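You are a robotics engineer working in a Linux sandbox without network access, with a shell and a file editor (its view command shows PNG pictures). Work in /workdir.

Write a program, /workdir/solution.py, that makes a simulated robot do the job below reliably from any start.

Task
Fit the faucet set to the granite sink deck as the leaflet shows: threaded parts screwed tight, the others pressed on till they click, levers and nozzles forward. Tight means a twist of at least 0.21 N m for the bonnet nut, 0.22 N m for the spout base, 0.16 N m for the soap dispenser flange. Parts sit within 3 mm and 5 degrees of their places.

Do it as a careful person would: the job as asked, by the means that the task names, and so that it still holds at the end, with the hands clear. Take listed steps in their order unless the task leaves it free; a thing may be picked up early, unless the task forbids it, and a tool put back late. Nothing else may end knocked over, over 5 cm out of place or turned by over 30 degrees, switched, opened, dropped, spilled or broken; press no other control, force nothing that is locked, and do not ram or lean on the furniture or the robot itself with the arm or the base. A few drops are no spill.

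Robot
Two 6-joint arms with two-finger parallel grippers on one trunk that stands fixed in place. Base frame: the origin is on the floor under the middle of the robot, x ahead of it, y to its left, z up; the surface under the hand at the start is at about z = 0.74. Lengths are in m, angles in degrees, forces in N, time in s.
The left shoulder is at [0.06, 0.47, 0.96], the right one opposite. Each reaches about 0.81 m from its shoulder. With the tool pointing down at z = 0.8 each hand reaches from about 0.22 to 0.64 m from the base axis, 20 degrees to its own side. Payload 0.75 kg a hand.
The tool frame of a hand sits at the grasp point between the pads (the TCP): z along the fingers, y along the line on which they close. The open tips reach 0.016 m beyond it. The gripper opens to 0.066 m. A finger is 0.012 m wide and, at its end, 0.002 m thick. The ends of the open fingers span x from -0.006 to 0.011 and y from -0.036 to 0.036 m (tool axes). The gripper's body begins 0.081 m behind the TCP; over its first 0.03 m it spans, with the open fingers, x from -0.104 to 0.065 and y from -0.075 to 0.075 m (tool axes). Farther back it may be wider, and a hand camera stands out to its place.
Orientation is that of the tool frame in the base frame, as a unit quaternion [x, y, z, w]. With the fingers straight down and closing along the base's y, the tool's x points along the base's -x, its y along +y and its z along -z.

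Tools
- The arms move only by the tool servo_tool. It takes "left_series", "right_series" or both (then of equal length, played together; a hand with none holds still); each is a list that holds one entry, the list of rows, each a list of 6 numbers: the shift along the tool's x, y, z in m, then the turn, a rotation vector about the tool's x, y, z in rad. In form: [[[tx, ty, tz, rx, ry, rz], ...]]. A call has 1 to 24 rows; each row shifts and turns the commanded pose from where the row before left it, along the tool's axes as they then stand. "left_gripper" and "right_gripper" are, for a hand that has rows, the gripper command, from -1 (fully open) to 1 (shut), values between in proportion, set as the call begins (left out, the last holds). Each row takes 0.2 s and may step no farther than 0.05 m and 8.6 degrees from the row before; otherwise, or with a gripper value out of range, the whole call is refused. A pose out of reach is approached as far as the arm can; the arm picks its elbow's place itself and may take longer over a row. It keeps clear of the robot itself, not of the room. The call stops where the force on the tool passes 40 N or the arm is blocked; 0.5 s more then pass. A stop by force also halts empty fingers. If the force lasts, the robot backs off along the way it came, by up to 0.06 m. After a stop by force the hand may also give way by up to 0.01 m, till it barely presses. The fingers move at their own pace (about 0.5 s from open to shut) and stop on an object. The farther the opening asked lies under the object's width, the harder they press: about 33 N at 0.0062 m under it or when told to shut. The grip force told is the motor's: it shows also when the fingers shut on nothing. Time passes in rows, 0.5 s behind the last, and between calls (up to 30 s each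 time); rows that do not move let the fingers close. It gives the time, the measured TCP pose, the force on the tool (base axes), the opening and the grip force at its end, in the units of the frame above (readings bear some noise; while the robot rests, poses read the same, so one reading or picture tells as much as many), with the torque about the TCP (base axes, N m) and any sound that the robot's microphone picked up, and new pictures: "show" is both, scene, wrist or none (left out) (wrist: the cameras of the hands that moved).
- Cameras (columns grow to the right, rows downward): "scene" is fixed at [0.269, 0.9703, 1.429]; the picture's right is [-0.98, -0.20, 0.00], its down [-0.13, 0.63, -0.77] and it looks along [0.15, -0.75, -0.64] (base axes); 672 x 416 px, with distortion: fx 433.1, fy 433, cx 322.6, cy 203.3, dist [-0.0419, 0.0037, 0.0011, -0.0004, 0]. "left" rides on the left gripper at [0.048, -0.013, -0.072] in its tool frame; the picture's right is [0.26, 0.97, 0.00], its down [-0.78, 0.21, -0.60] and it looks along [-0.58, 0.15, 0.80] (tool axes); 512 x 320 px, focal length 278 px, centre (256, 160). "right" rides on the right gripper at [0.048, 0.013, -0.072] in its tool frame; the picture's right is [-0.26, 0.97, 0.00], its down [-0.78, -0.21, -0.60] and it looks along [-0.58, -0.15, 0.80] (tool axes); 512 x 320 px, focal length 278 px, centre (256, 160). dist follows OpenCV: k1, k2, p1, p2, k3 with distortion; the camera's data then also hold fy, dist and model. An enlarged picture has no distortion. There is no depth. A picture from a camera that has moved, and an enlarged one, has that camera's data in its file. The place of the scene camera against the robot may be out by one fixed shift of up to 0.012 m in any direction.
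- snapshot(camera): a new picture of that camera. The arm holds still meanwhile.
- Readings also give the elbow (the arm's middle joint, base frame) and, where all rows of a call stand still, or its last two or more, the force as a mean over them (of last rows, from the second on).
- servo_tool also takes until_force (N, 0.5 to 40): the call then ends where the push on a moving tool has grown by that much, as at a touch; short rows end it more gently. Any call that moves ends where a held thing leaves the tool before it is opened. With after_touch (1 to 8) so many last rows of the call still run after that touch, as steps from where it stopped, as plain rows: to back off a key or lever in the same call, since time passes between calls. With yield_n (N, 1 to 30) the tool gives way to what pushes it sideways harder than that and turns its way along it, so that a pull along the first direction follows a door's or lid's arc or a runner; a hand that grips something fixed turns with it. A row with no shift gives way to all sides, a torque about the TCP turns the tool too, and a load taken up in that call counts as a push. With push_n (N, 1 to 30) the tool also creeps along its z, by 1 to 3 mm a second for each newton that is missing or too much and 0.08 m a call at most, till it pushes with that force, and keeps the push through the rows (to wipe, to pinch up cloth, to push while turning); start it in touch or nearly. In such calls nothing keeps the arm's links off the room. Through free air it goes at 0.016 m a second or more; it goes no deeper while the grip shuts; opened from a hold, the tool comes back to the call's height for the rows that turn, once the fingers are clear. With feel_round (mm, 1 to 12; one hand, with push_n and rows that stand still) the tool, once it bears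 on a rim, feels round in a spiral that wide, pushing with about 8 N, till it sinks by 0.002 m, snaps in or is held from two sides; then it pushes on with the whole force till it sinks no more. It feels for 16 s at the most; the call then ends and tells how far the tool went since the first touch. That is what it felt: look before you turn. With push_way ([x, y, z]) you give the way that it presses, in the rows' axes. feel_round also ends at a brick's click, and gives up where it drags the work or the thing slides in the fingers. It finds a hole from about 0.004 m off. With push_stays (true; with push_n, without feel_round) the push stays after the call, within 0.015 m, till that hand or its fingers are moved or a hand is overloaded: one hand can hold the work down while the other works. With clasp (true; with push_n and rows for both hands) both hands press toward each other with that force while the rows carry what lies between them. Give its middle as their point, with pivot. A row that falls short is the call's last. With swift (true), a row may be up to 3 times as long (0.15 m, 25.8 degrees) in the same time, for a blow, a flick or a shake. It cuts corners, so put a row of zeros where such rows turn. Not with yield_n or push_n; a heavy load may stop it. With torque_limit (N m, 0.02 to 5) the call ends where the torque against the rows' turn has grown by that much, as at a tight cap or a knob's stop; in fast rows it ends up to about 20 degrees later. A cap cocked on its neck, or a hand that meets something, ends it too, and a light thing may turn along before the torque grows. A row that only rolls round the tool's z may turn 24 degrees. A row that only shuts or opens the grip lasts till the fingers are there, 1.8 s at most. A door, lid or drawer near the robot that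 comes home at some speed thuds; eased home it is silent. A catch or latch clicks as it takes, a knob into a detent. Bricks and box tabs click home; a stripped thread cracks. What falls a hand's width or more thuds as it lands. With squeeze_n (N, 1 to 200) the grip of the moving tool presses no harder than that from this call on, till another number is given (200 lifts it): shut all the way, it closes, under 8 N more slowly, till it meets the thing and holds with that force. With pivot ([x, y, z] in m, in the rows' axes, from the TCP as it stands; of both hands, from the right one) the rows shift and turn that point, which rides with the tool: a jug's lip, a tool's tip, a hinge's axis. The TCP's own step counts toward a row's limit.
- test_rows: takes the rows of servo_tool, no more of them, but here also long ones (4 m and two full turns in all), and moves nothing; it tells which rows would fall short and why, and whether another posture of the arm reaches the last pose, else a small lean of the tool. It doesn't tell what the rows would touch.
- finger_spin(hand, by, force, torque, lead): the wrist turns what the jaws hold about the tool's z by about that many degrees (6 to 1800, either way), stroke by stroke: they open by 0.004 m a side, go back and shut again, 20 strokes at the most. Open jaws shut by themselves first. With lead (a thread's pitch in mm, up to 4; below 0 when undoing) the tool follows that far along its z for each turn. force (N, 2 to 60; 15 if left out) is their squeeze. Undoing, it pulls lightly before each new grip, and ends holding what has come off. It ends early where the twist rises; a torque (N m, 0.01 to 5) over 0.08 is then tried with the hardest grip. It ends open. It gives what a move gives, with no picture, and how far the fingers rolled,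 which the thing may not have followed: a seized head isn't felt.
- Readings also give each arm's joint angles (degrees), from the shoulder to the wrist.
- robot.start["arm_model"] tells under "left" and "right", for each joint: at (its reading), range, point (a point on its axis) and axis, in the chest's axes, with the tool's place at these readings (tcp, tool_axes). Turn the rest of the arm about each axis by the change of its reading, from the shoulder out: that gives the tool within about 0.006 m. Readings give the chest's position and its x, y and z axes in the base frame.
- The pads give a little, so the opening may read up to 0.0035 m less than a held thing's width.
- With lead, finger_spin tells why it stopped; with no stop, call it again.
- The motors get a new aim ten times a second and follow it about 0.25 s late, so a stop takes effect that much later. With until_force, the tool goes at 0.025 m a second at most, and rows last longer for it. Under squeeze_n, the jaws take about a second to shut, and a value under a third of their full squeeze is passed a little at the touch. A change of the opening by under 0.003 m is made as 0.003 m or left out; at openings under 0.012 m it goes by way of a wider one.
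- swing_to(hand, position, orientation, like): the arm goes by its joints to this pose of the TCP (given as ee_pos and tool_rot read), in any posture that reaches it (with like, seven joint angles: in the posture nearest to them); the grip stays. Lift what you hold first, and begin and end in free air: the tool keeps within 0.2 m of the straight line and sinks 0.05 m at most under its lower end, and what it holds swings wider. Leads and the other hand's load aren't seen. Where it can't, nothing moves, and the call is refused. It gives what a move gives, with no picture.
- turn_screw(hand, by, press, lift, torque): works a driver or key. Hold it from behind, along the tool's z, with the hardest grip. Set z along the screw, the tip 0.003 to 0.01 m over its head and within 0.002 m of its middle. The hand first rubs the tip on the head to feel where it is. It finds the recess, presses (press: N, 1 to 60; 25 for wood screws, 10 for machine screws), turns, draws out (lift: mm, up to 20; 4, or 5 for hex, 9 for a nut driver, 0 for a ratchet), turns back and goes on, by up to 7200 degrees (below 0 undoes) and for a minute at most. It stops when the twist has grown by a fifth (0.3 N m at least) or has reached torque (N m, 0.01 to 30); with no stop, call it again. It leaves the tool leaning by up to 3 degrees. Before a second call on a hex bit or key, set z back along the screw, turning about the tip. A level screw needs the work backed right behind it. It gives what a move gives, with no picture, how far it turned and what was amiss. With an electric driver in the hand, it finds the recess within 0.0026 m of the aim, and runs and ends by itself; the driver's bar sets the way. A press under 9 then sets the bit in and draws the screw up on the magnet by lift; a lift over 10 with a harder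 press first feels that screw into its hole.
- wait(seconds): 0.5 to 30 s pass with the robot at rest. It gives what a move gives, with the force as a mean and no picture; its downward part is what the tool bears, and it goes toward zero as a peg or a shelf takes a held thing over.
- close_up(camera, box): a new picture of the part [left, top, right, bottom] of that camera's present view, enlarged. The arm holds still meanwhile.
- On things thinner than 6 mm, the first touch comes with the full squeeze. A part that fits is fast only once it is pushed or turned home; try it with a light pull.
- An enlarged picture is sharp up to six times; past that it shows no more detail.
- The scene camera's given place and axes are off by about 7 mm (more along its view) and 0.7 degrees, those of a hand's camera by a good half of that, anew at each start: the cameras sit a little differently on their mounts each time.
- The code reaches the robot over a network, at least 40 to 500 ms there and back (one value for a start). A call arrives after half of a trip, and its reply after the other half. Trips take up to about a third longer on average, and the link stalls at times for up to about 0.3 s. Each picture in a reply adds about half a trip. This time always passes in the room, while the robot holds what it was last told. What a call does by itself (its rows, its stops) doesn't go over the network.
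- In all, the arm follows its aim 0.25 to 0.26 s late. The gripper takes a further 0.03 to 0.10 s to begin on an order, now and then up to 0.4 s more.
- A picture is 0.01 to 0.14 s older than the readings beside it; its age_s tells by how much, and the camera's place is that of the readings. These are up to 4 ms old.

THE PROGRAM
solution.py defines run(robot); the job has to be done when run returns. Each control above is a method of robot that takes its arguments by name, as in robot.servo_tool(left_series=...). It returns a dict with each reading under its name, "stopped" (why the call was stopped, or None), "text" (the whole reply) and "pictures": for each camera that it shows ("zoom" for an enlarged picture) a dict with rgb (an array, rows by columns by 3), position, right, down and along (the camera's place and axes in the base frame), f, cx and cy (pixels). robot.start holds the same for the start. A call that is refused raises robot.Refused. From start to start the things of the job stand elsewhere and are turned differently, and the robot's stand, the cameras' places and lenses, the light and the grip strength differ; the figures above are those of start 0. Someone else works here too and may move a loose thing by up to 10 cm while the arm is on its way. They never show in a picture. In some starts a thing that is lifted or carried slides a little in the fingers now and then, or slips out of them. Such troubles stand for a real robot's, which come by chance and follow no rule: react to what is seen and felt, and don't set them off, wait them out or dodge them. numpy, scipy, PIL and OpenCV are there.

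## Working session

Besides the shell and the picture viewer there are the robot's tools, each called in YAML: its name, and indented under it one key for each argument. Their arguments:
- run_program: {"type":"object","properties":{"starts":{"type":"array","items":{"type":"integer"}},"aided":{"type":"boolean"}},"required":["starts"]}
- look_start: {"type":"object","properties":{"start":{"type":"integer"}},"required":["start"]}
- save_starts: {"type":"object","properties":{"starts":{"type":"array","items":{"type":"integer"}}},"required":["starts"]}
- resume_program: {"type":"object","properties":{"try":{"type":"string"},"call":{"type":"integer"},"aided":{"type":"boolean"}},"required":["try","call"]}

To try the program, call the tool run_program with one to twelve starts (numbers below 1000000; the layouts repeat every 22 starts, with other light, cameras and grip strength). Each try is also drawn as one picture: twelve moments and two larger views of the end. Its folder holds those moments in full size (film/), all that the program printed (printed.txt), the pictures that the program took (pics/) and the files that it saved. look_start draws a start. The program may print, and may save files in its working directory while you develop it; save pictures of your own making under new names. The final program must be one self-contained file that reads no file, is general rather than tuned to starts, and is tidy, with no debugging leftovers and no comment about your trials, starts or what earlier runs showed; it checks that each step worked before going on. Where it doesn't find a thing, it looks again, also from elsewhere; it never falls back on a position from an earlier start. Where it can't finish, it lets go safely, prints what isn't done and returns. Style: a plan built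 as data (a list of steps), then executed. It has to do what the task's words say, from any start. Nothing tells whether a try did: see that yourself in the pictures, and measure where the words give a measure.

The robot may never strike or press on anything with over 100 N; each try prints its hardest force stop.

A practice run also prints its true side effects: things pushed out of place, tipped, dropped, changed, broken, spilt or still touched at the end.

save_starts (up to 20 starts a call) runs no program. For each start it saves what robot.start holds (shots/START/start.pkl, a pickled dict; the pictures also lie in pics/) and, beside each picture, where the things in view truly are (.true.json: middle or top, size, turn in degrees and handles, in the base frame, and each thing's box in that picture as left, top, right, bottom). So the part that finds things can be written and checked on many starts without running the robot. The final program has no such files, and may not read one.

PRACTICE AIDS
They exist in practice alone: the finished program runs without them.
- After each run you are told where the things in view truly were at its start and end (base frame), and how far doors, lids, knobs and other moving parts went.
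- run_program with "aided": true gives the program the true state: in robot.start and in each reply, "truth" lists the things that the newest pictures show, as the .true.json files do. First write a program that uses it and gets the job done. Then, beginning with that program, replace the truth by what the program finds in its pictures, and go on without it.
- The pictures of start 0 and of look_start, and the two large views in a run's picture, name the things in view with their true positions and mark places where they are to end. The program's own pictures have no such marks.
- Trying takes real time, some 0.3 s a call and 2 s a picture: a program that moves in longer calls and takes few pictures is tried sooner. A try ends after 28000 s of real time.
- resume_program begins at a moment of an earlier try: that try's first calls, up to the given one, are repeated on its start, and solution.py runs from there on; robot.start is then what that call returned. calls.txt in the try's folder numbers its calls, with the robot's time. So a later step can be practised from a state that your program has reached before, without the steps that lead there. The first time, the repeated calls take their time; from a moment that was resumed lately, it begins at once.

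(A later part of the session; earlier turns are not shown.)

```bash
cd /workdir; cat src/00_head.py src/10_arm.py
```

```text
"""Fits the faucet set to the granite sink deck.

The robot first calibrates both arms and hand cameras from overlapping pictures of the table, and finds
the deck and the parts by matching shape models to those pictures. It then works through PLAN. Each part
is looked at again, grasped with a tool tilt that can reach its station, measured in the fingers, pressed
or screwed home, and checked. Lengths are in m and angles in rad, unless a name says otherwise.
"""
import copy
import itertools
import math
import operator
from dataclasses import dataclass

import cv2
import numpy as np
from scipy import ndimage
from scipy.optimize import linear_sum_assignment
from scipy.spatial import ConvexHull, cKDTree
from scipy.spatial.transform import Rotation

MM = 0.001
DEG = math.pi / 180
UP = np.array([0.0, 0.0, 1.0])
TABLE = 0.74


class Failed(Exception):
    """A step did not work."""


class Lost(Failed):
    """A thing is not where it was last seen."""


# ---------------------------------------------------------------- poses (4 x 4 matrices)

def turn(axis, angle):
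    """Pose that turns about x (0), y (1) or z (2); the angle may be an array."""
    angle = np.asarray(angle, float)
    pose = np.broadcast_to(np.eye(4), angle.shape + (4, 4)).copy()
    i, j = (axis + 1) % 3, (axis + 2) % 3
    pose[..., i, i] = pose[..., j, j] = np.cos(angle)
    pose[..., j, i] = np.sin(angle)
    pose[..., i, j] = -np.sin(angle)
    return pose


def shift(x=0.0, y=0.0, z=0.0):
    offset = np.stack(np.broadcast_arrays(x, y, z), -1)
    pose = np.broadcast_to(np.eye(4), offset.shape[:-1] + (4, 4)).copy()
    pose[..., :3, 3] = offset
    return pose


def from_step(step):
    """Pose from six numbers: a shift and a rotation vector."""
    step = np.asarray(step)
    pose = shift(step[..., 0], step[..., 1], step[..., 2])
    pose[..., :3, :3] = Rotation.from_rotvec(step[..., 3:]).as_matrix()
    return pose


def to_step(pose):
    return np.r_[pose[:3, 3], Rotation.from_matrix(pose[:3, :3]).as_rotvec()]


def inverse(pose):
    return np.linalg.inv(pose)


def about(frame, motion):
    """A motion that is given in a frame, as seen from outside."""
    return frame @ motion @ inverse(frame)


def apply(pose, points):
    return points @ np.swapaxes(pose[..., :3, :3], -1, -2) + pose[..., None, :3, 3]


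def unit(vectors):
    return vectors / np.maximum(np.linalg.norm(vectors, axis=-1, keepdims=True), 1e-12)


def thinned(points, spacing):
    return points[np.unique(np.floor(points / spacing), axis=0, return_index=True)[1]]


def wrap(angle, period=2 * math.pi):
    return (angle + period / 2) % period - period / 2


def heading(pose):
    return math.atan2(pose[1, 0], pose[0, 0])


def angle_between(a, b):
    return math.acos(np.clip(unit(a) @ unit(b), -1, 1))


def hand_down(yaw, tilt):
    """Tool orientation: fingers down, then leaning by tilt so that they point along the bearing yaw."""
    return turn(2, yaw) @ turn(1, math.pi - np.asarray(tilt))
# ---------------------------------------------------------------- arms

GRIP_OPEN = 0.066
STILL = [0.0] * 6
# How far a joint stays behind its command: by friction, by friction for each N m of load, and by sagging under it.
FRICTION = np.array([0.13, 0.43, 0.33, 0.1, 0.17, 0.17]) * DEG
FRICTION_BY_LOAD = np.array([0, 0.085, 0, 0, 0, 0]) * DEG
SAG = np.array([0, 0.18, 0.09, 0.5, 0.5, 0]) * DEG
REVERSAL = np.array([0.3, 0.08, 0.3, 0.3, 0.3, 0.3]) * DEG
STIFFNESS = np.array([155, 250, 330, 50, 100, 20])


class Arm:
    """One arm. Joint vectors are true angles: the readings plus the calibrated offsets and sag."""

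    def __init__(self, robot, name):
        self.robot, self.name = robot, name
        self.side = 1 if name == "left" else -1
        model = robot.start["arm_model"][name]
        self.used = [i for i, (low, high) in enumerate(model["range"]) if high > low]
        self.signs = np.array([-self.side, 1, 1, -self.side, 1, -self.side])
        self.limits = np.radians(model["range"])[self.used] + np.outer([5, 1.5, 5, 5, 5, 5], [1, -1]) * DEG
        shoulder, elbow, wrist = np.array(model["point"])[self.used][[1, 2, 4]]
        self.shoulder = shoulder + robot.start["chest position"]
        self.upper = np.linalg.norm(elbow - shoulder)
        self.fore = np.linalg.norm(wrist - elbow)
        self.hand = np.linalg.norm(model["tcp"] - wrist)
        self.crank = angle_between(elbow - shoulder, UP) - model["at"][self.used[1]] * DEG
        self.errors, self.clicks = np.zeros(len(ERROR_SPREAD)), 0
        self.note(robot.start)
        self.goal, self.way, self.trim, self.push = self.q, np.zeros(6), np.zeros(3), 0.0
        self.aim, self.aim_known, self.cut_short = self.aim_for(self.goal), False, False
        self.grip = -1.0
        self.sample = View(self, robot.start["pictures"][name])

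    # -- kinematics

    def chain(self, q):
        """Frames of the six joints and of the tool; q may be an array of joint vectors."""
        q = np.moveaxis(np.asarray(q), -1, 0)
        base = shift(*self.shoulder) @ turn(2, q[0])
        upper = base @ turn(1, q[1])
        elbow = upper @ shift(self.upper * math.sin(self.crank), 0, self.upper * math.cos(self.crank)) @ turn(1, q[2])
        fore = elbow @ shift(z=self.fore) @ turn(2, q[3])
        wrist = fore @ turn(1, q[4])
        roll = wrist @ turn(2, q[5])
        return base, upper, elbow, fore, wrist, roll, roll @ shift(z=self.hand)

    def solve(self, tool, near=None):
        """Joint angles for tool poses (NaN where out of reach), with the wrist posture closest to near."""
        wrist = tool[..., :3, 3] - self.hand * tool[..., :3, 2] - self.shoulder
        cosine = ((wrist ** 2).sum(-1) - self.upper ** 2 - self.fore ** 2) / (2 * self.upper * self.fore)
        bend = np.arccos(np.where(np.abs(cosine) <= 1, cosine, np.nan))
        bearing = np.arctan2(wrist[..., 1], wrist[..., 0])
        lean = (np.arctan2(np.hypot(wrist[..., 0], wrist[..., 1]), wrist[..., 2])
                - np.arctan2(self.fore * np.sin(bend), self.upper + self.fore * np.cos(bend)))
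        rest = turn(1, -lean - bend) @ turn(2, -bearing) @ tool
        q = np.stack([bearing, lean - self.crank, bend + self.crank, np.arctan2(rest[..., 1, 2], rest[..., 0, 2]),
                      np.arccos(np.clip(rest[..., 2, 2], -1, 1)), np.arctan2(rest[..., 2, 1], -rest[..., 2, 0])], -1)
        flipped = wrap(q * [1, 1, 1, 1, -1, 1] + [0, 0, 0, math.pi, 0, math.pi])
        if near is None:
            flip = np.abs(q[..., 3]) > 115 * DEG
        else:
            flip = np.abs(wrap(flipped - near)[..., 3]) < np.abs(wrap(q - near)[..., 3])
        return np.where(flip[..., None], flipped, q)

    def reaches(self, q):
        """Within the joint limits, and with the elbow neither stretched nor folded."""
        inside = ((q > self.limits[:, 0]) & (q < self.limits[:, 1])).all(-1)
        return inside & (q[..., 2] > self.crank + 16 * DEG) & (q[..., 2] < 155 * DEG)

    def comfortable(self, q):
        """Within reach, and away from the straight wrist."""
        return self.reaches(q) & (np.abs(q[..., 4]) > 14 * DEG)

    def axes(self, q):
        frames = self.chain(q)
        return (np.array([frame[:3, 3] for frame in frames[:6]]),
                np.array([frame[:3, k] for frame, k in zip(frames, (2, 1, 1, 2, 1, 2))]), frames[-1])

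    def levers(self, q):
        """How far the tool sinks for a unit turn of each joint."""
        pivots, axes, tool = self.axes(q)
        return -np.cross(axes, tool[:3, 3] - pivots)[:, 2]

    def loads(self, q):
        """Rough torque of the arm's own weight on each joint (N m)."""
        pivots, axes, tool = self.axes(q)
        weights = [(1, (pivots[1] + pivots[2]) / 2, 8.0), (2, (pivots[2] + pivots[4]) / 2, 8.0),
                   (5, pivots[4] + 0.09 * tool[:3, 2] - 0.01 * tool[:3, 0], 9.0)]
        return np.array([sum(axes[j] @ np.cross(middle - pivots[j], -weight * UP)
                             for link, middle, weight in weights if link >= j) for j in range(6)])

    def reading_error(self, read):
        loads = self.loads(read)
        return self.errors[:6] + self.errors[6:12] * loads + self.errors[12:18] * np.tanh(loads / 0.05)

    @property
    def q(self):
        return self.read + self.reading_error(self.read)

    @property
    def pose(self):
        return self.chain(self.q)[-1]

    @property
    def target(self):
        """The pose at which the tool is meant to be."""
        return self.chain(self.goal)[-1]

    @property
    def give(self):
        """How far the tool yields upward for each newton."""
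        return (self.levers(self.goal) ** 2 / STIFFNESS).sum()

    # -- motion

    def note(self, reply):
        """Takes over the readings of a reply."""
        self.reply = reply
        tool = shift(*reply[self.name + "_ee_pos"])
        tool[:3, :3] = Rotation.from_quat(reply[self.name + "_tool_rot"]).as_matrix()
        coarse = np.radians(reply[self.name + "_joint angles"])[self.used] * self.signs
        pivots, axes, rough = self.axes(coarse)
        moves = np.cross(axes, rough[:3, 3] - pivots).T
        self.read = coarse + moves.T @ np.linalg.solve(moves @ moves.T + 0.01 * np.eye(3), tool[:3, 3] - rough[:3, 3])
        self.force = np.array(reply.get(self.name + "_mean force", reply[self.name + "_wrist_force"]))
        self.torque = np.array(reply[self.name + "_torque"])
        self.gap = reply[self.name + "_finger_gap"]
        sounds = reply.get("heard") or ""
        self.clicks += sounds.count("snap") + sounds.count("click") - sounds.count("pop")
        return reply

    def aim_for(self, q):
        """The pose to command so that the soft joints, moving their present way, get to q."""
        loads = self.loads(q)
        lead = (FRICTION + FRICTION_BY_LOAD * np.abs(loads)) * self.way - SAG * loads
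        lead += self.levers(q) * self.push / STIFFNESS
        return shift(*self.trim) @ self.chain(q - self.reading_error(q - self.errors[:6]) + lead)[-1]

    def call(self, rows, **options):
        """One servo call. If it is cut short, the robot's command goes on from the measured pose."""
        reply = self.note(self.robot.servo_tool(**{self.name + "_series": [rows], self.name + "_gripper": self.grip}, **options))
        self.cut_short = bool(reply["stopped"]) or "out of reach" in reply["text"]
        if self.cut_short:
            self.goal, self.aim, self.aim_known, self.push = self.q, self.chain(self.read)[-1], False, 0.0
        return reply

    def play(self, path, rest=2, show="none", resumes=3, **options):
        """Moves through joint vectors that lie close together, one row for each.

        A soft load may seem to leave the fingers for a moment; unless they then close further, the move goes on.
        """
        rows, gap = [], self.gap
        for q in path:
            self.way = np.clip(self.way + (q - self.goal) / REVERSAL, -1, 1)
            if self.push:
                self.way[1:3] = np.sign(self.push)
            self.goal, aim = q, self.aim_for(q)
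            step = to_step(inverse(self.aim) @ aim)
            count = int(max(np.linalg.norm(step[:3]) / 0.048, np.linalg.norm(step[3:]) / (8.4 * DEG))) + 1
            poses = [from_step(step * k / count) for k in range(count + 1)]
            rows += [to_step(inverse(a) @ b).tolist() for a, b in zip(poses, poses[1:])]
            self.aim = aim
        rows += [STILL] * rest
        for first in range(-(-len(rows) % 24), len(rows), 24):
            self.call(rows[max(first, 0):first + 24], show=show if first + 24 == len(rows) else "none", **options)
            if self.cut_short:
                break
        if resumes and "left the tool" in (self.reply["stopped"] or "") and abs(self.gap - gap) < 2.5 * MM:
            nearest = np.abs(np.subtract(path, self.goal)).max(1).argmin()
            return self.play(path[nearest:], rest, show, resumes - 1, **options)
        return self.reply

    def journey(self, path, **options):
        """Like play, but swings through the stretches with a straight wrist, which rows can't always pass."""
        straight = np.abs(np.array(path)[:, 4]) < 10 * DEG
        if not straight.any() or straight[-1]:
            return self.play(path, **options)
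        first = straight.argmax()
        after = first + straight[first:].argmin()
        self.play(path[:first])
        if self.cut_short:
            return self.reply
        if not self.swing(path[after]):
            return self.play(path[first:], **options)
        return self.journey(path[after:], **options)

    def legs(self, vias):
        """Joint vectors from the present goal through the vias, about a row apart."""
        path = [self.goal]
        for q in vias:
            tools = self.chain(np.linspace(path[-1], q, 9))[-1]
            steps = np.array([to_step(step) for step in inverse(tools[:-1]) @ tools[1:]])
            rows = max(np.linalg.norm(steps[:, :3], axis=1).max() / 0.04, np.linalg.norm(steps[:, 3:], axis=1).max() / (7.5 * DEG))
            path += list(np.linspace(path[-1], q, int(8 * rows) + 2)[1:])
        return path[1:]

    def through(self, tools):
        """Joint vectors for a series of tool poses."""
        path = [self.goal]
        for tool in tools:
            path.append(self.solve(tool, path[-1]))
        if np.isnan(path).any():
            raise Failed("out of reach")
        return path[1:]

    def glide(self, tool, step=0.012, **options):
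        """Moves the tool in a straight line."""
        start = self.target
        change = to_step(inverse(start) @ tool)
        count = int(max(np.linalg.norm(change[:3]), np.linalg.norm(change[3:]) * 0.15) / step) + 1
        return self.play(self.through([start @ from_step(change * (k + 1) / count) for k in range(count)]), **options)

    def learn_trim(self, gain=(0.7, 0.7, 0.7)):
        """Corrects the following commands by what the arm now falls short of its goal."""
        self.trim = self.trim + np.multiply(gain, (self.target - self.pose)[:3, 3])

    def approach(self, tool, way):
        """Comes up to a pose along a way, with stops at which the aim is corrected; returns False if something holds the tool back."""
        for distance in (0.016, 0.006, 0):
            self.glide(shift(*-distance * way) @ tool, step=0.008 if distance else 0.004)
            if self.cut_short or (self.target - self.pose)[:3, 3] @ way > 5 * MM + distance / 8:
                return False
            if distance:
                self.learn_trim()
        return True

    def ease(self):
        """Takes a downward push off."""
        self.push = 0
        self.glide(shift(z=(self.pose - self.target)[2, 3] - MM) @ self.target)

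    def creep(self, tool):
        """Edges the tool in over a place close by. Only the trim changes, so that no joint jumps as it turns back."""
        for patience in range(16):
            miss = (tool - self.pose)[:3, 3]
            if np.linalg.norm(miss * [1, 1, 0.1]) < (0.3 + 0.035 * patience) * MM or self.cut_short:
                break
            self.trim = self.trim + miss * [0.6, 0.6, 0.3]
            self.play([self.goal])

    def swing(self, q):
        """Goes to q by the joints, which also makes the commanded pose known again; returns False if that is refused."""
        self.trim, self.push = np.zeros(3), 0.0
        aim = self.aim_for(q)
        like = np.zeros(7)
        like[self.used] = np.degrees(q * self.signs)
        try:
            self.note(self.robot.swing_to(hand=self.name, position=aim[:3, 3].tolist(), like=like.tolist(),
                                          orientation=Rotation.from_matrix(aim[:3, :3]).as_quat().tolist()))
        except self.robot.Refused:
            return False
        self.goal, self.aim, self.aim_known = q, aim, True
        return True

    def set_gap(self, gap):
        self.grip = float(np.clip(1 - 2 * gap / GRIP_OPEN, -1, 1))

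    def fingers(self, gap, **options):
        self.set_gap(gap)
        return self.call([STILL] * 2, **options)

    def view(self):
        """The picture that came with the last move, or a new one."""
        if self.name not in self.reply["pictures"]:
            self.call([STILL], show="wrist")
        return View(self, self.reply["pictures"][self.name])
```

```bash
cd /workdir; cat src/50_grasp.py src/60_route.py
```

```text
# ---------------------------------------------------------------- grasps

SPINS = np.arange(0, 360, 5) * DEG
PITCHES = np.arange(-175, 181, 5) * DEG


@dataclass(frozen=True)
class Grip:
    """A round or hexagonal stretch of a part's axis that the fingers may close on (mm, degrees).

    Only a firm grip serves to fasten the part. On a soft part the fingers shut no farther than a given gap.
    """
    low: float
    high: float
    width: float
    opening: float = 0.0
    sides: int = 0
    cost: float = 0.0
    shut: float = 0.0
    depth: float = 9.0
    steepest: float = 62.0
    firm: bool = True

    @property
    def gap(self):
        return min((self.opening or self.width + 16) * MM, GRIP_OPEN)

    def poses(self):
        """Tool poses in the part's frame, by spin about the stretch and pitch from its top."""
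        length, pitch = self.high - self.low, PITCHES
        pad_z = 16.5 - np.minimum(min(length / 2, self.depth), max(self.depth, 9) - 3 * np.sin(pitch) ** 2)
        pad_x = 3 + np.clip(2 * np.sin(2 * pitch), -1, 1) * max(0, 5 - length / 3)
        corners = (16.5 - pad_z) * -np.cos(pitch) - (np.array([[-2], [8]]) - pad_x) * np.sin(pitch)
        middle = (self.low + self.high) / 2
        height = np.where(np.cos(pitch) > 0, np.maximum(middle, self.low - corners.min(0)), np.minimum(middle, self.high - corners.max(0)))
        return turn(2, SPINS)[:, None] @ shift(z=height * MM) @ hand_down(0, pitch) @ shift(-pad_x * MM, 0, -pad_z * MM)


GRIPS = {
    "gasket": [Grip(-depth, 3 + depth, 52, 66, cost=cost, shut=47) for depth, cost in ((4.5, 0), (2, 1.5), (0, 3))],
    "cartridge": [Grip(27, 36, 12.6, 30)],
    "spout base": [Grip(14, 34, 36)],
    "nut": [Grip(2.5, 15, 32, sides=6), Grip(2.5, 15, 36, 48, cost=2, firm=False)],
    "escutcheon": [Grip(10, 29, 45.5)],
    "lever": [Grip(14, 30, 27), Grip(20, 30, 27, cost=0.3)],
    "button": [Grip(10, 17, 22, 36)],
    "cap": [Grip(2.5, 15, 35.4), Grip(10, 16, 35.4, 45, cost=2, depth=3.5, firm=False)],
    "cover": [Grip(27, 51, 41)],
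    "flange": [Grip(9, 22, 31)],
    "holder": [Grip(23, 40, 32), Grip(33, 40, 31, 41, cost=2, depth=3.5, firm=False)],
    "pump": [Grip(53.5, 61, 22, 32), Grip(63, 78, 7, 17, cost=0.3, depth=5), Grip(30, 50, 12, 22, cost=0.3),
             Grip(53.5, 61, 22, 31, cost=1.5, depth=3), Grip(30, 50, 12, 21, cost=1.5, depth=2.7)],
    "pump head": [Grip(3, 20, 23), Grip(14, 21, 23, 33, cost=2, depth=3.5, firm=False)],
    "sprayer": [Grip(34, 58, 24), Grip(60, 80, 25.5, cost=0.1), Grip(88, 106, 26.8, cost=0.2),
                Grip(34, 58, 24, 31, cost=1.5), Grip(10, 28, 20, 28, cost=2, firm=False)],
    "spout": [Grip(low, low + 20, 20, 38, cost=low / 100, depth=12, steepest=82) for low in (52, 72, 92, 112)],
    "air gap body": [Grip(12, 32, 30)],
    "soap stud": [Grip(4, 15, 20)],
}
# The top faces that the fingertips can press on: inner and outer radius, and height (mm).
TOPS = {"gasket": (14, 26, 3), "lever": (4.5, 12, 32), "button": (0, 10, 18.5), "cap": (0, 16, 16), "cover": (0, 16, 57.5),
        "holder": (11.7, 15.4, 40), "pump head": (0, 10, 22)}
KEYED = ("lever", "pump head", "sprayer", "spout")

# How a part can rest on the table: the lean of its axis and its roll about it (degrees), and how unusual that is.
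STANDING, UPSIDE_DOWN = (0, 0, 0), (180, 0, 1)
RESTS = {
    "gasket": [STANDING],
    "cartridge": [STANDING, (79.6, 0, 1)],
    "spout base": [STANDING, (105, 0, 1), UPSIDE_DOWN],
    "nut": [STANDING, (90, 0, 1), UPSIDE_DOWN],
    "escutcheon": [STANDING, (97, 0, 1), UPSIDE_DOWN],
    "lever": [STANDING, (93.5, 82.5, 1), (93.5, -82.5, 1), (174, 0, 1)],
    "button": [STANDING, (45, 0, 1), UPSIDE_DOWN],
    "cap": [STANDING, (90, 0, 1), UPSIDE_DOWN],
    "cover": [STANDING, (90, 0, 0)],
    "flange": [STANDING, (107, 0, 1), UPSIDE_DOWN],
    "holder": [STANDING, (105, 0, 1), (56, 0, 1), UPSIDE_DOWN],
    "pump": [(81, 0, 0)],
    "pump head": [STANDING, (90, 81, 1), (90, -81, 1), UPSIDE_DOWN],
    "sprayer": [(89, 90, 0), (89, -90, 0)],
    "spout": [(91, 90, 1), (91, -90, 1)],
}


def family(kind):
    """The kind without its colour."""
    return kind.split(" ", 1)[1] if kind.startswith(("red ", "blue ", "hot ", "cold ")) else kind


class Grasps:
    """All the ways to hold one kind of part, as arrays by grip, spin and pitch."""

    def __init__(self, kind, shape, hand):
        self.hand, self.grips, self.keyed = hand, GRIPS[family(kind)], family(kind) in KEYED
        self.round = not self.keyed and not self.grips[0].sides
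        self.poses = np.array([grip.poses() for grip in self.grips])
        self.rests = rest_poses(kind, shape)
        self.costs = np.zeros(self.poses.shape[:3])
        self.flimsy = np.reshape([0 if grip.firm else np.inf for grip in self.grips], (-1, 1, 1))
        for grip, poses, costs in zip(self.grips, self.poses, self.costs):
            costs += grip.cost
            if kind == "spout":
                costs += np.where(np.abs(np.cos(SPINS)) < 0.6, (np.cos(SPINS) / 0.3) ** 2, np.inf)[:, None]
            if grip.sides:
                costs[np.abs(wrap(SPINS - math.pi / 2, 2 * math.pi / grip.sides)) > DEG] = np.inf
            points = np.vstack([hand.points(gap) - [0, 0, back] for gap in ((grip.width + 7) * MM, grip.gap) for back in (0, 15 * MM)])
            room = self.room(shape, 0, poses if self.keyed else poses[:1], points, np.tile(np.array([0.5, 0.5, 6])[hand.margins], 4))
            costs += np.where(room < 0, np.inf, 0)
            if self.keyed:
                room = self.room(shape, grip.width / 2 + 2.5, poses, hand.points(grip.width * MM), 0)
                costs += np.where(room < 1.5, np.inf, np.maximum(4 - room, 0) / 1.5)

    @staticmethod
    def room(shape, radius, poses, points, needed):
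        """By how many mm points of the hand clear, at each pose, what a shape has outside a radius (mm) of its axis."""
        across = (np.indices(shape.solid.shape[:2]).T - 1) * shape.cell + shape.low[:2]
        solid = shape.solid & (np.linalg.norm(across, axis=-1).T >= radius * MM)[..., None]
        room = ndimage.distance_transform_edt(~np.pad(solid, 14)) * shape.cell / MM
        cells = (np.clip(shape.cells(apply(row, points)) + 14, 0, np.array(room.shape) - 1) for row in poses)
        return np.array([(room[tuple(np.moveaxis(row, -1, 0))] - needed).min(-1) for row in cells])

    def rate(self, arm, pose, relief, budget=np.inf, any_spin=False):
        """Cost of each grasp for a part at this pose: infinite where the arm can't take and lift it within the budget."""
        costs = self.costs.min(1, keepdims=True) + 0 * self.poses[..., 0, 0] if any_spin else self.costs.copy()
        costs[-self.poses[..., :3, 2] @ pose[2, :3] < math.cos(self.grips[0].steepest * DEG)] = np.inf
        index = costs < budget
        costs[index] += posture_costs(arm, pose @ self.poses[index])
        for k, grip in enumerate(self.grips):
            for gap, dip in ((grip.gap, 3.5 * MM), (grip.width * MM, 0.5 * MM)):
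                for index in np.array_split(np.argwhere((costs < budget)[k]), 6):
                    points = apply(pose @ self.poses[(k, *index.T)], self.hand.points(gap))
                    costs[(k, *index.T)] += relief.crowding(points, self.hand.margins, dip) / 2
        return np.where(costs < budget, costs, np.inf)

    def shared(self, costs):
        """A round part may be turned in the hand at no cost, so any spin counts for all."""
        return costs if self.keyed else np.broadcast_to(costs.min(1, keepdims=True), costs.shape)


def posture_costs(arm, tools):
    """Infinite where the arm can't stand at the tool pose and just above it; else low for an easy posture."""
    q, above = arm.solve(tools), arm.solve(shift(z=0.05) @ tools)
    wrist = tools[..., :3, 3] - arm.hand * tools[..., :3, 2]
    fine = arm.comfortable(q) & arm.comfortable(above) & (wrist[..., 0] > 0.16) & (np.abs(q[..., 3] - above[..., 3]) < 40 * DEG)
    bend, kink = np.minimum(q[..., 2], above[..., 2]) - arm.crank, np.minimum(np.abs(q[..., 4]), np.abs(above[..., 4]))
    cost = (((tools[..., 2, 0] + 0.35) / 0.6) ** 2 + (tools[..., 2, 1] / 0.5) ** 2 + (22 * DEG / bend) ** 3 + (27 * DEG / kink) ** 3
            + (q[..., 1] / (67 * DEG)) ** 20 + (q[..., 3] / (100 * DEG)) ** 4 + (q[..., 5] / (140 * DEG)) ** 4)
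    return np.where(fine, cost, np.inf)


def rest_poses(kind, shape):
    """The poses in which a part lies on the plane z = 0 with its middle over the origin, each with how unusual it is."""
    poses = []
    for lean, roll, oddness in RESTS.get(family(kind), ()):
        pose = turn(1, lean * DEG) @ turn(2, roll * DEG)
        middle = apply(pose, shape.middle[None])[0]
        poses.append((shift(-middle[0], -middle[1], -apply(pose, shape.points)[:, 2].min()) @ pose, oddness))
    return poses
# ---------------------------------------------------------------- routes

DETOUR = 2.5
HOPELESS = 60


@dataclass
class Move:
    """Take a part with this arm and grasp, and bring it to the pose."""
    cost: float
    arm: Arm
    grip: Grip
    grasp: np.ndarray
    pose: np.ndarray
    final: bool

    def __lt__(self, other):
        return self.cost < other.cost


def stroke_costs(costs, steps):
    """Cost of starting at each spin and turning clockwise by so many steps of spin."""
    return np.mean([np.roll(costs, k, 1) for k in range(steps + 1)], 0)


class Router:
    """Chooses the arm and grasp that get a part to its goal, if need be by way of a free spot on the table."""

    def __init__(self, scene, arms):
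        self.scene, self.arms, self.known = scene, arms, {}

    def grasps(self, thing):
        if thing.kind not in self.known:
            self.known[thing.kind] = Grasps(thing.kind, thing.shape, self.scene.hand)
        return self.known[thing.kind]

    def best(self, grasps, arm, taking, leaving, pose, final):
        """The cheapest move, given the costs of the grasps at both ends."""
        total = taking + grasps.shared(leaving)
        grip, spin, pitch = np.unravel_index(total.argmin(), total.shape)
        if not grasps.keyed:
            pose = pose @ turn(2, SPINS[leaving[grip, :, pitch].argmin()] - SPINS[spin])
        return Move(total.min(), arm, grasps.grips[grip], grasps.poses[grip, spin, pitch], pose, final)

    def spots(self, relief, radius):
        """Free places among the things on the table, the roomiest first."""
        area = ConvexHull(self.scene.area).equations
        grid = np.stack(np.meshgrid(np.arange(0.27, 0.6, 0.006), np.arange(-0.5, 0.5, 0.006)), -1).reshape(-1, 2)
        grid = grid[(grid @ area[:, :2].T + area[:, 2] < -radius).all(1)]
        room = cv2.distanceTransform((relief.maps[0] < relief.table).astype(np.uint8), cv2.DIST_L2, 5)[relief.cells(grid)] * relief.CELL
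        spots = []
        for index in np.argsort(np.abs(grid[:, 1]) / 6 - np.minimum(room, radius + 0.04)):
            if room[index] > radius and all(np.linalg.norm(grid[index] - spot) > 0.045 for spot in spots):
                spots.append(grid[index])
        return spots[:24]

    def onward(self, grasps, pose, relief, finishing, budget):
        """Cost of taking a part up again from this pose and getting it home."""
        upright = pose[2, 2] > 0.99 and grasps.round
        return min((grasps.rate(arm, pose, relief, budget - grasps.shared(costs), upright) + grasps.shared(costs)).min()
                   for arm, costs in finishing.items())

    @staticmethod
    def cheapest(moves, what):
        if min(moves).cost >= HOPELESS:
            raise Failed(f"there is no way to {what}")
        return min(moves)

    def next_move(self, thing, goal, step):
        for caution in (1.0, 0.33, 0.0):
            move = self.search(thing, goal, step, self.scene.relief(thing, caution))
            if move.cost < HOPELESS:
                break
        return self.cheapest([move], f"bring the {thing.kind}")

    def search(self, thing, goal, step, relief):
        grasps = self.grasps(thing)
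        taking = {arm: grasps.rate(arm, thing.pose, relief) for arm in self.arms}
        fitting = {arm: grasps.rate(arm, goal, relief, any_spin=not grasps.keyed) + grasps.flimsy for arm in self.arms}
        if step.twist:
            fitting = {arm: np.minimum(stroke_costs(costs, 12), stroke_costs(costs, 6) + 1.5) for arm, costs in fitting.items()}
        best = min(self.best(grasps, arm, taking[arm], fitting[arm], goal, True) for arm in self.arms)
        best.cost, finishing = min(best.cost, HOPELESS), dict(fitting)
        for angle in np.arange(-160, 181, 20) * DEG if thing.kind == "sprayer" else ():
            pose, detour = goal @ turn(2, angle), DETOUR + abs(angle)
            for arm in self.arms:
                leaving = grasps.rate(arm, pose, relief, best.cost - detour) + detour + grasps.flimsy
                finishing[arm] = np.minimum(finishing[arm], leaving)
                best = min(best, self.best(grasps, arm, taking[arm], leaving, pose, True))
        least = DETOUR + 1 + sum(min(costs.min() for costs in end.values()) for end in (taking, finishing))
        for pose, detour in self.stopovers(thing, relief):
            if best.cost <= least:
                break
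            for arm in self.arms:
                budget = best.cost - detour - min(costs.min() for costs in finishing.values()) - grasps.shared(taking[arm])
                leaving = grasps.rate(arm, shift(z=2.5 * MM) @ pose, relief, budget, grasps.round)
                move = self.best(grasps, arm, taking[arm], leaving + detour, pose, False)
                if move < best:
                    progress = angle_between(thing.pose[:3, 2], UP) - angle_between(pose[:3, 2], UP)
                    move.cost += min(self.onward(grasps, pose, relief, finishing, best.cost - move.cost), 30 - 5 * progress)
                    best = min(best, move)
        return best

    def next_turn(self, thing, goal):
        """The move that turns a part in its seat as far as it can towards its goal."""
        grasps, relief, moves = self.grasps(thing), self.scene.relief(thing), []
        angle = heading(inverse(thing.pose) @ goal)
        for arm in self.arms:
            worst = grasps.rate(arm, thing.pose, relief)
            for turned in np.linspace(0, angle, int(abs(angle) / (15 * DEG)) + 2)[1:]:
                pose = thing.pose @ turn(2, turned)
                worst = np.maximum(worst, grasps.rate(arm, pose, relief, np.where(np.isfinite(worst), np.inf, 0)))
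                moves.append(self.best(grasps, arm, worst, 10 * abs(angle - turned), pose, True))
        return self.cheapest(moves, f"turn the {thing.kind}")

    def regrasp(self, thing, threaded):
        """The move that takes hold of a part where it is."""
        grasps, relief, moves = self.grasps(thing), self.scene.relief(thing), []
        for arm in self.arms:
            costs = grasps.rate(arm, thing.pose, relief) + grasps.flimsy
            if threaded:
                costs += stroke_costs(grasps.rate(arm, thing.pose, relief, any_spin=True), 6)
            moves.append(self.best(grasps, arm, costs, np.zeros_like(costs), thing.pose, True))
        return self.cheapest(moves, f"take hold of the {thing.kind}")

    def push_on(self, thing):
        """The move that sets the fingertips on a part's top, as upright as can be."""
        inner, outer, height = TOPS[family(thing.kind)]
        grip, relief, moves = Grip(height, height, 0, inner + outer - 2), self.scene.relief(thing), []
        grasps = (turn(2, SPINS)[:, None] @ shift(z=height * MM) @ hand_down(0, PITCHES[np.abs(PITCHES) < 50 * DEG])).reshape(-1, 4, 4)
        grasps = grasps @ shift(-3 * MM, 0, -16.5 * MM)
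        tools = thing.pose @ grasps
        shared = relief.crowding(apply(tools, self.scene.hand.points(grip.gap)), self.scene.hand.margins) + 30 * (1 + grasps[:, 2, 2])
        for arm in self.arms:
            costs = shared + posture_costs(arm, tools)
            moves.append(Move(costs.min(), arm, grip, grasps[costs.argmin()], thing.pose, True))
        return self.cheapest(moves, f"press on the {thing.kind}")

    def drag(self, handle, motion):
        """The move that holds a thing on the deck while the deck makes a motion."""
        scene, grasps = self.scene, self.grasps(handle)
        after = [thing if thing.loose else thing.moved(motion) for thing in scene.things if thing is not handle]
        ends = (handle.pose, scene.relief(handle)), (motion @ handle.pose, scene.relief(things=after))
        costs = {arm: sum(grasps.rate(arm, *end) for end in ends) + grasps.flimsy for arm in self.arms}
        return min(self.best(grasps, arm, costs[arm], np.zeros_like(costs[arm]), motion @ handle.pose, True) for arm in self.arms)

    def clear_away(self, thing, coming):
        """The move that takes a part to a spot which stays free when other things come."""
        grasps, moves = self.grasps(thing), [Move(HOPELESS, *[None] * 5)]
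        later = self.scene.relief(thing, things=self.scene.things + coming)
        taking = {arm: np.minimum(*[grasps.rate(arm, thing.pose, self.scene.relief(thing, caution)) + risk for caution, risk in ((1, 0), (0.33, 3))])
                  for arm in self.arms}
        for (pose, detour), arm in itertools.product(self.stopovers(thing, later), self.arms):
            if min(moves).cost > DETOUR + 1 + taking[arm].min():
                leaving = grasps.rate(arm, shift(z=2.5 * MM) @ pose, later, min(moves).cost - detour - grasps.shared(taking[arm]), grasps.round)
                moves.append(self.best(grasps, arm, taking[arm], leaving + detour, pose, False))
        return self.cheapest(moves, f"clear the {thing.kind} away")

    def aside(self, arm, thing, hold):
        """A pose on the table at which an arm can leave the part that it holds, else the one where it took it."""
        relief, hand, options = self.scene.relief(thing), self.scene.hand, [(HOPELESS, thing.pose)]
        for pose, detour in self.stopovers(thing, relief):
            poses = pose @ turn(2, [0] if self.grasps(thing).keyed else SPINS[::3])
            tools = shift(z=2.5 * MM) @ poses @ inverse(hold)
            costs = detour + posture_costs(arm, tools) + relief.crowding(apply(tools, hand.points(arm.gap + 0.012)), hand.margins)
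            options.append((costs.min(), poses[costs.argmin()]))
        return min(options, key=MERIT)[1]

    def stopovers(self, thing, relief):
        """Poses in which a part can be left on the table and taken anew, with the cost of doing so."""
        grasps = self.grasps(thing)
        for spot in self.spots(relief, 0.02):
            for rest, oddness in grasps.rests:
                for yaw in SPINS[::6] if grasps.keyed or abs(rest[2, 2]) < 0.99 else [0] if grasps.round else SPINS[:12:3]:
                    pose = shift(*spot, self.scene.table) @ turn(2, yaw) @ rest
                    if not relief.touches(apply(pose, thing.shape.sparse), 2).any():
                        yield pose, DETOUR + 2 * oddness
```

```bash
cd /workdir; cat src/70_work.py src/75_plan.py
```

```text
# ---------------------------------------------------------------- handling parts

LIFTS = np.array([25, 50, 90, 140, 200, 260]) * MM
FOUND = 0.25
PADS = shift(3 * MM, 0, 9 * MM)


def corners(shape):
    return np.array(list(itertools.product(*zip(shape.low, shape.high))))


class Handler:
    """Moves one arm at a time, takes parts and lets go of them."""

    def __init__(self, robot):
        self.arms = [Arm(robot, "left"), Arm(robot, "right")]
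        self.scene = Scene()
        self.router = Router(self.scene, self.arms)
        self.random = np.random.default_rng(0)
        self.arm = None
        self.load = self.hold = self.grip = None

    # -- getting about

    def use(self, arm):
        if self.arm is not arm:
            self.park()
        self.arm = arm

    def park(self):
        self.travel(shift(0.22, 0.55 * self.arm.side, 1.12) @ hand_down(0, 0))

    def clear(self, path, relief, margin=3):
        """Whether the hand and its load keep clear of all things along a path of joint vectors."""
        points = self.scene.hand.points(self.arm.gap)
        if self.load:
            points = np.vstack([points, apply(self.hold, self.load.shape.sparse)])
        else:
            points = np.vstack([points, self.scene.hand.points((1 - self.arm.grip) / 2 * GRIP_OPEN)[:-len(self.scene.hand.body)]])
        points = apply(self.arm.chain(path)[-1], points)
        return (points[..., 2].min() > relief.table + relief.margins[margin] and points[..., 0].min() > 0.02
                and not relief.touches(points, margin).any())

    def column(self, q, relief):
        """Joint vectors that lift the hand from q stage by stage, drawn towards the shoulder as far as the reach demands."""
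        arm, stages, drawn = self.arm, [q], 0.0
        tool = arm.chain(q)[-1]
        inward = unit((arm.shoulder - tool[:3, 3]) * [1, 1, 0])
        for lift in LIFTS:
            draws = drawn + np.arange(0, 0.1, 0.005)
            options = arm.solve(shift(*(lift * UP + draws[:, None] * inward).T) @ tool, stages[-1])
            fine = np.flatnonzero(arm.reaches(options))
            if not len(fine) or self.clear(stages[-1][None], relief, 1) and not self.clear(np.linspace(stages[-1], options[fine[0]], 4), relief, 0):
                break
            stages, drawn = stages + [options[fine[0]]], draws[fine[0]]
        return stages

    def way_to(self, start, end, relief):
        """Via points that go up from the start, across and down to the end; None if there are none."""
        ups, downs = self.column(start, relief), self.column(end, relief)
        for i, j in sorted(itertools.product(range(len(ups)), range(len(downs))), key=sum):
            near = np.abs(ups[i] - downs[j]).max() < 15 * DEG
            if self.clear(np.linspace(ups[i], downs[j], 8 if near else 30), relief, 2 if near else 3):
                return ups[1:i + 1] + ups[i:i + 1] * (i > 0) + downs[j:j + 1] * (j > 0) + downs[j::-1]
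        return None

    def travel(self, tool, **options):
        arm, relief = self.arm, self.scene.relief(self.load)
        end = arm.solve(tool)
        if np.isnan(end).any():
            raise Failed("out of reach")
        if not arm.aim_known:
            arm.swing(arm.goal)
        vias = self.way_to(arm.goal, end, relief)
        if vias is None:
            home = arm.solve(shift(0.3, 0.25 * arm.side, 1.1) @ hand_down(-0.5 * arm.side, 0.2))
            halves = self.way_to(arm.goal, home, relief), self.way_to(home, end, relief)
            if None in halves:
                raise Failed("no free way")
            vias = halves[0] + halves[1]
        arm.trim = np.zeros(3)
        arm.journey(arm.legs(vias), **options)
        self.feel_load()
        if arm.cut_short:
            raise Lost("the arm was stopped on its way")

    def standoff(self, tool):
        """The tool pose drawn back along the fingers until the hand is clear of all things."""
        relief = self.scene.relief()
        for distance in (0.025, 0.04, 0.06, 0.08, 0.11):
            back = tool @ shift(z=-distance)
            if self.clear(self.arm.solve(back, self.arm.solve(tool))[None], relief, 2):
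                break
        return back

    # -- looking

    @staticmethod
    def places_near(tool, rises):
        """Tool poses above and behind the given one, and how far off each is."""
        back = unit(tool[:3, 0] * [1, 1, 0])
        offsets = np.array(list(itertools.product(range(-45, 130, 15), range(-30, 35, 15), rises))) * MM
        offsets = offsets @ [back, np.cross(UP, back), UP]
        return list(zip(shift(*offsets.T) @ tool, 4 * np.linalg.norm(offsets, axis=1)))

    def cameras(self, arm, yaws, tilts):
        """Tool poses at the origin, and for each the place of the camera and its free line of sight."""
        tools = hand_down(yaws * DEG, tilts * DEG) @ turn(0, self.random.uniform(-15, 15, len(yaws)) * DEG)
        cameras = tools @ inverse(arm.sample.tool) @ arm.sample.pose
        return tools, cameras[:, :3, 3], unit(cameras[:, :3, 2] - 0.15 * cameras[:, :3, 1])

    def places_round(self, thing):
        """Tool poses of any orientation that look obliquely at a thing, and how awkward each is."""
        arm, count = self.arm, 900
        tools, eyes, sights = self.cameras(arm, self.random.uniform(-180, 180, count), self.random.uniform(-75, 35, count))
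        farther = self.random.uniform(0, 0.1, count)
        tools = shift(*(thing.middle - eyes - (0.11 + 1.5 * thing.shape.radius + farther)[:, None] * sights).T) @ tools
        awkward = 0.5 + 1.5 * farther + 0.5 * np.abs(sights[:, 2] + 0.72)
        return list(zip(*(values[arm.comfortable(arm.solve(tools))] for values in (tools, awkward))))

    def lookout(self, places, points, blockers=(), margin=3):
        """Of (tool pose, cost), the free pose from which the camera best sees the points past the fingers and the load."""
        arm, relief = self.arm, self.scene.relief(self.load)
        view = arm.sample.with_gap(arm.gap if self.load else (1 - arm.grip) / 2 * GRIP_OPEN)
        views = [view.within(view.tool @ inverse(tool)) for tool, _ in places]
        hopes = np.array([moved.shows(points).mean() - cost for moved, (_, cost) in zip(views, places)])
        options = []
        for index in np.argsort(-hopes):
            if options and (len(options) > 50 or hopes[index] < max(options, key=MERIT)[0]):
                break
            tool, cost = places[index]
            q = arm.solve(tool)
            if arm.comfortable(q) and self.clear(q[None], relief, margin):
                in_front = list(blockers) + ([(self.load.shape, tool @ self.hold)] if self.load else [])
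                options.append((views[index].shows(points, in_front).mean() - cost, tool))
        if not options:
            raise Failed("no place to look from")
        return max(options, key=MERIT)[1]

    def look_at(self, thing, tool=None):
        """A view of the thing, from near a tool pose if that shows enough of it."""
        points = apply(thing.pose, thing.shape.sparse)
        places = self.places_round(thing) + (self.places_near(tool, (30, 50, 70, 100)) if tool is not None else [])
        self.arm.set_gap(GRIP_OPEN)
        self.travel(self.lookout(places, points[::len(points) // 60 + 1], self.scene.around(thing.middle, thing)), show="wrist")
        return self.arm.view()

    def sight(self, thing, view):
        """Corrects the pose of a resting thing."""
        lean = 0.2 if thing.pose[2, 2] > 0.999 and thing.kind != "spout" else 1.5
        pose, score = locate(thing.shape, thing.pose, [view], (3.5, 3.5, 1.2, lean, lean, 5),
                             others=self.scene.around(thing.middle, thing))
        if score < FOUND:
            raise Lost(f"the {thing.kind} is not where it was")
        thing.pose = pose

    @property
    def squash(self):
        """How a soft load is narrowed between the fingers."""
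        return np.diag([1, self.arm.gap / (self.grip.width * MM) if self.grip.shut else 1, 1, 1])

    def measure_hold(self):
        """Finds how the load lies in the fingers, as far as it can be seen."""
        arm, load = self.arm, self.load
        view = arm.view().enlarged(apply(arm.pose @ self.hold, corners(load.shape)))
        others = [(shape, inverse(view.tool) @ pose) for shape, pose in self.scene.around(view.tool[:3, 3], load)]
        guesses = [(0.06, (1.2, 0.4, 1.2, 1, 1.5, 1), PADS), (0, (3.5, 0.4, 3.5, 1.5, 7, 2), PADS)]
        if not self.router.grasps(load).round:
            guesses.append((0, (1, 1, 1, 1, 1, 9), self.hold @ shift(z=self.grip.low * MM)))
        fits = [(locate(load.shape, self.squash @ self.hold, [view.within(view.tool)], spread, frame, others), favour)
                for favour, spread, frame in guesses]
        (fitted, score), _ = max(fits, key=lambda fit: fit[0][1] + fit[1])
        if 0 < score < FOUND:
            raise Failed(f"the {load.kind} lies badly in the fingers")
        self.hold = fitted @ inverse(self.squash @ self.hold) @ self.hold

    def feel_load(self):
        if self.load and self.arm.gap < max(self.grip.width - 8, 2) * MM:
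            kind, self.load = self.load.kind, None
            raise Lost(f"the {kind} is not in the fingers")

    # -- taking and letting go

    def aim_at(self, thing, move):
        """Looks at a thing from near the grasp; returns False if it has shifted so far that the move has to be planned anew."""
        self.use(move.arm)
        planned = thing.pose @ move.grasp
        self.sight(thing, self.look_at(thing, planned))
        return np.linalg.norm((thing.pose @ move.grasp - planned)[:3, 3]) < 5 * MM

    def grab(self, thing, move):
        arm, tool = self.arm, thing.pose @ move.grasp
        arm.set_gap(move.grip.gap)
        self.travel(self.standoff(tool))
        if not arm.approach(tool, tool[:3, 2]):
            raise Lost(f"the fingers met something on their way to the {thing.kind}")
        for _ in range(3 if move.grip.shut else 1):
            arm.fingers(move.grip.shut * MM)
        self.load, self.hold, self.grip = thing, inverse(arm.pose) @ thing.pose, move.grip
        self.hold[1, 3], arm.clicks = inverse(move.grasp)[1, 3], 0
        self.feel_load()

    def lift(self):
        self.arm.glide(shift(z=0.048) @ self.arm.target, step=0.008, show="wrist")
        self.feel_load()
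        self.measure_hold()

    def let_go(self):
        arm = self.arm
        if self.load.loose:
            self.load.pose = arm.pose @ self.hold
        self.load = None
        arm.fingers(self.grip.gap)
        if not arm.aim_known:
            arm.swing(arm.q)
        arm.glide(self.standoff(arm.target), step=0.008)

    def set_down(self, pose):
        thing, tool = self.load, pose @ inverse(self.hold)
        self.travel(shift(z=0.03) @ tool)
        if not self.arm.approach(shift(z=-MM) @ tool, -UP):
            self.arm.ease()
        self.let_go()
        thing.pose = shift(*((thing.pose - pose)[:3, 3] * [1, 1, 0])) @ pose

    def pick_up(self, thing, move):
        """Takes and lifts a thing; returns False if the move has to be planned anew."""
        if not self.aim_at(thing, move):
            return False
        self.grab(thing, move)
        self.lift()
        return True
# ---------------------------------------------------------------- the plan

@dataclass(frozen=True)
class Step:
    """A part and its station, and how it is fastened there.

    Three heights over the deck (mm) tell where the part first meets its seat, how far it slides in under a
    light touch, and where it is home. It is screwed to a twist (N m), or pressed with up to a push (N), till it
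    clicks if it has a catch. A ring is dropped on, and a part that swivels can still be turned in its seat.
    """
    part: str
    station: str
    entry: float
    slides: float
    seat: float
    twist: float = 0.0
    push: float = 33.0
    clicks: bool = False
    ring: bool = False
    swivels: bool = False


PLAN = [
    Step("gasket", "spout stud", 25, 12, 0, push=12, ring=True),
    Step("blue cartridge", "cold valve", 22, 18.5, 1),
    Step("red cartridge", "hot valve", 22, 18.5, 1),
    Step("spout base", "spout stud", 25, 8, 3, twist=0.22),
    Step("nut", "cold valve", 25, 21, 13, twist=0.21),
    Step("nut", "hot valve", 25, 21, 13, twist=0.21),
    Step("escutcheon", "cold valve", 29, 0, 0, push=12),
    Step("escutcheon", "hot valve", 29, 0, 0, push=12),
    Step("cold lever", "cold valve", 57, 43, 37, clicks=True),
    Step("hot lever", "hot valve", 57, 43, 37, clicks=True),
    Step("blue button", "cold valve", 69, 65.5, 62, clicks=True),
    Step("red button", "hot valve", 69, 65.5, 62, clicks=True),
    Step("cap", "air gap body", 34, 28, 22, clicks=True),
    Step("cover", "air gap body", 38, 8, 0, clicks=True),
    Step("flange", "soap stud", 15, 8, 0, twist=0.16),
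    Step("holder", "sprayer hole", 0, -8, -14, clicks=True),
    Step("pump", "soap stud", 4, -28, -28, push=10),
    Step("pump head", "soap stud", 50, 45, 39, clicks=True, swivels=True),
    Step("sprayer", "sprayer hole", 26, -4, -4, push=10, swivels=True),
    Step("spout", "spout stud", 43, 19, 14, clicks=True),
]
```

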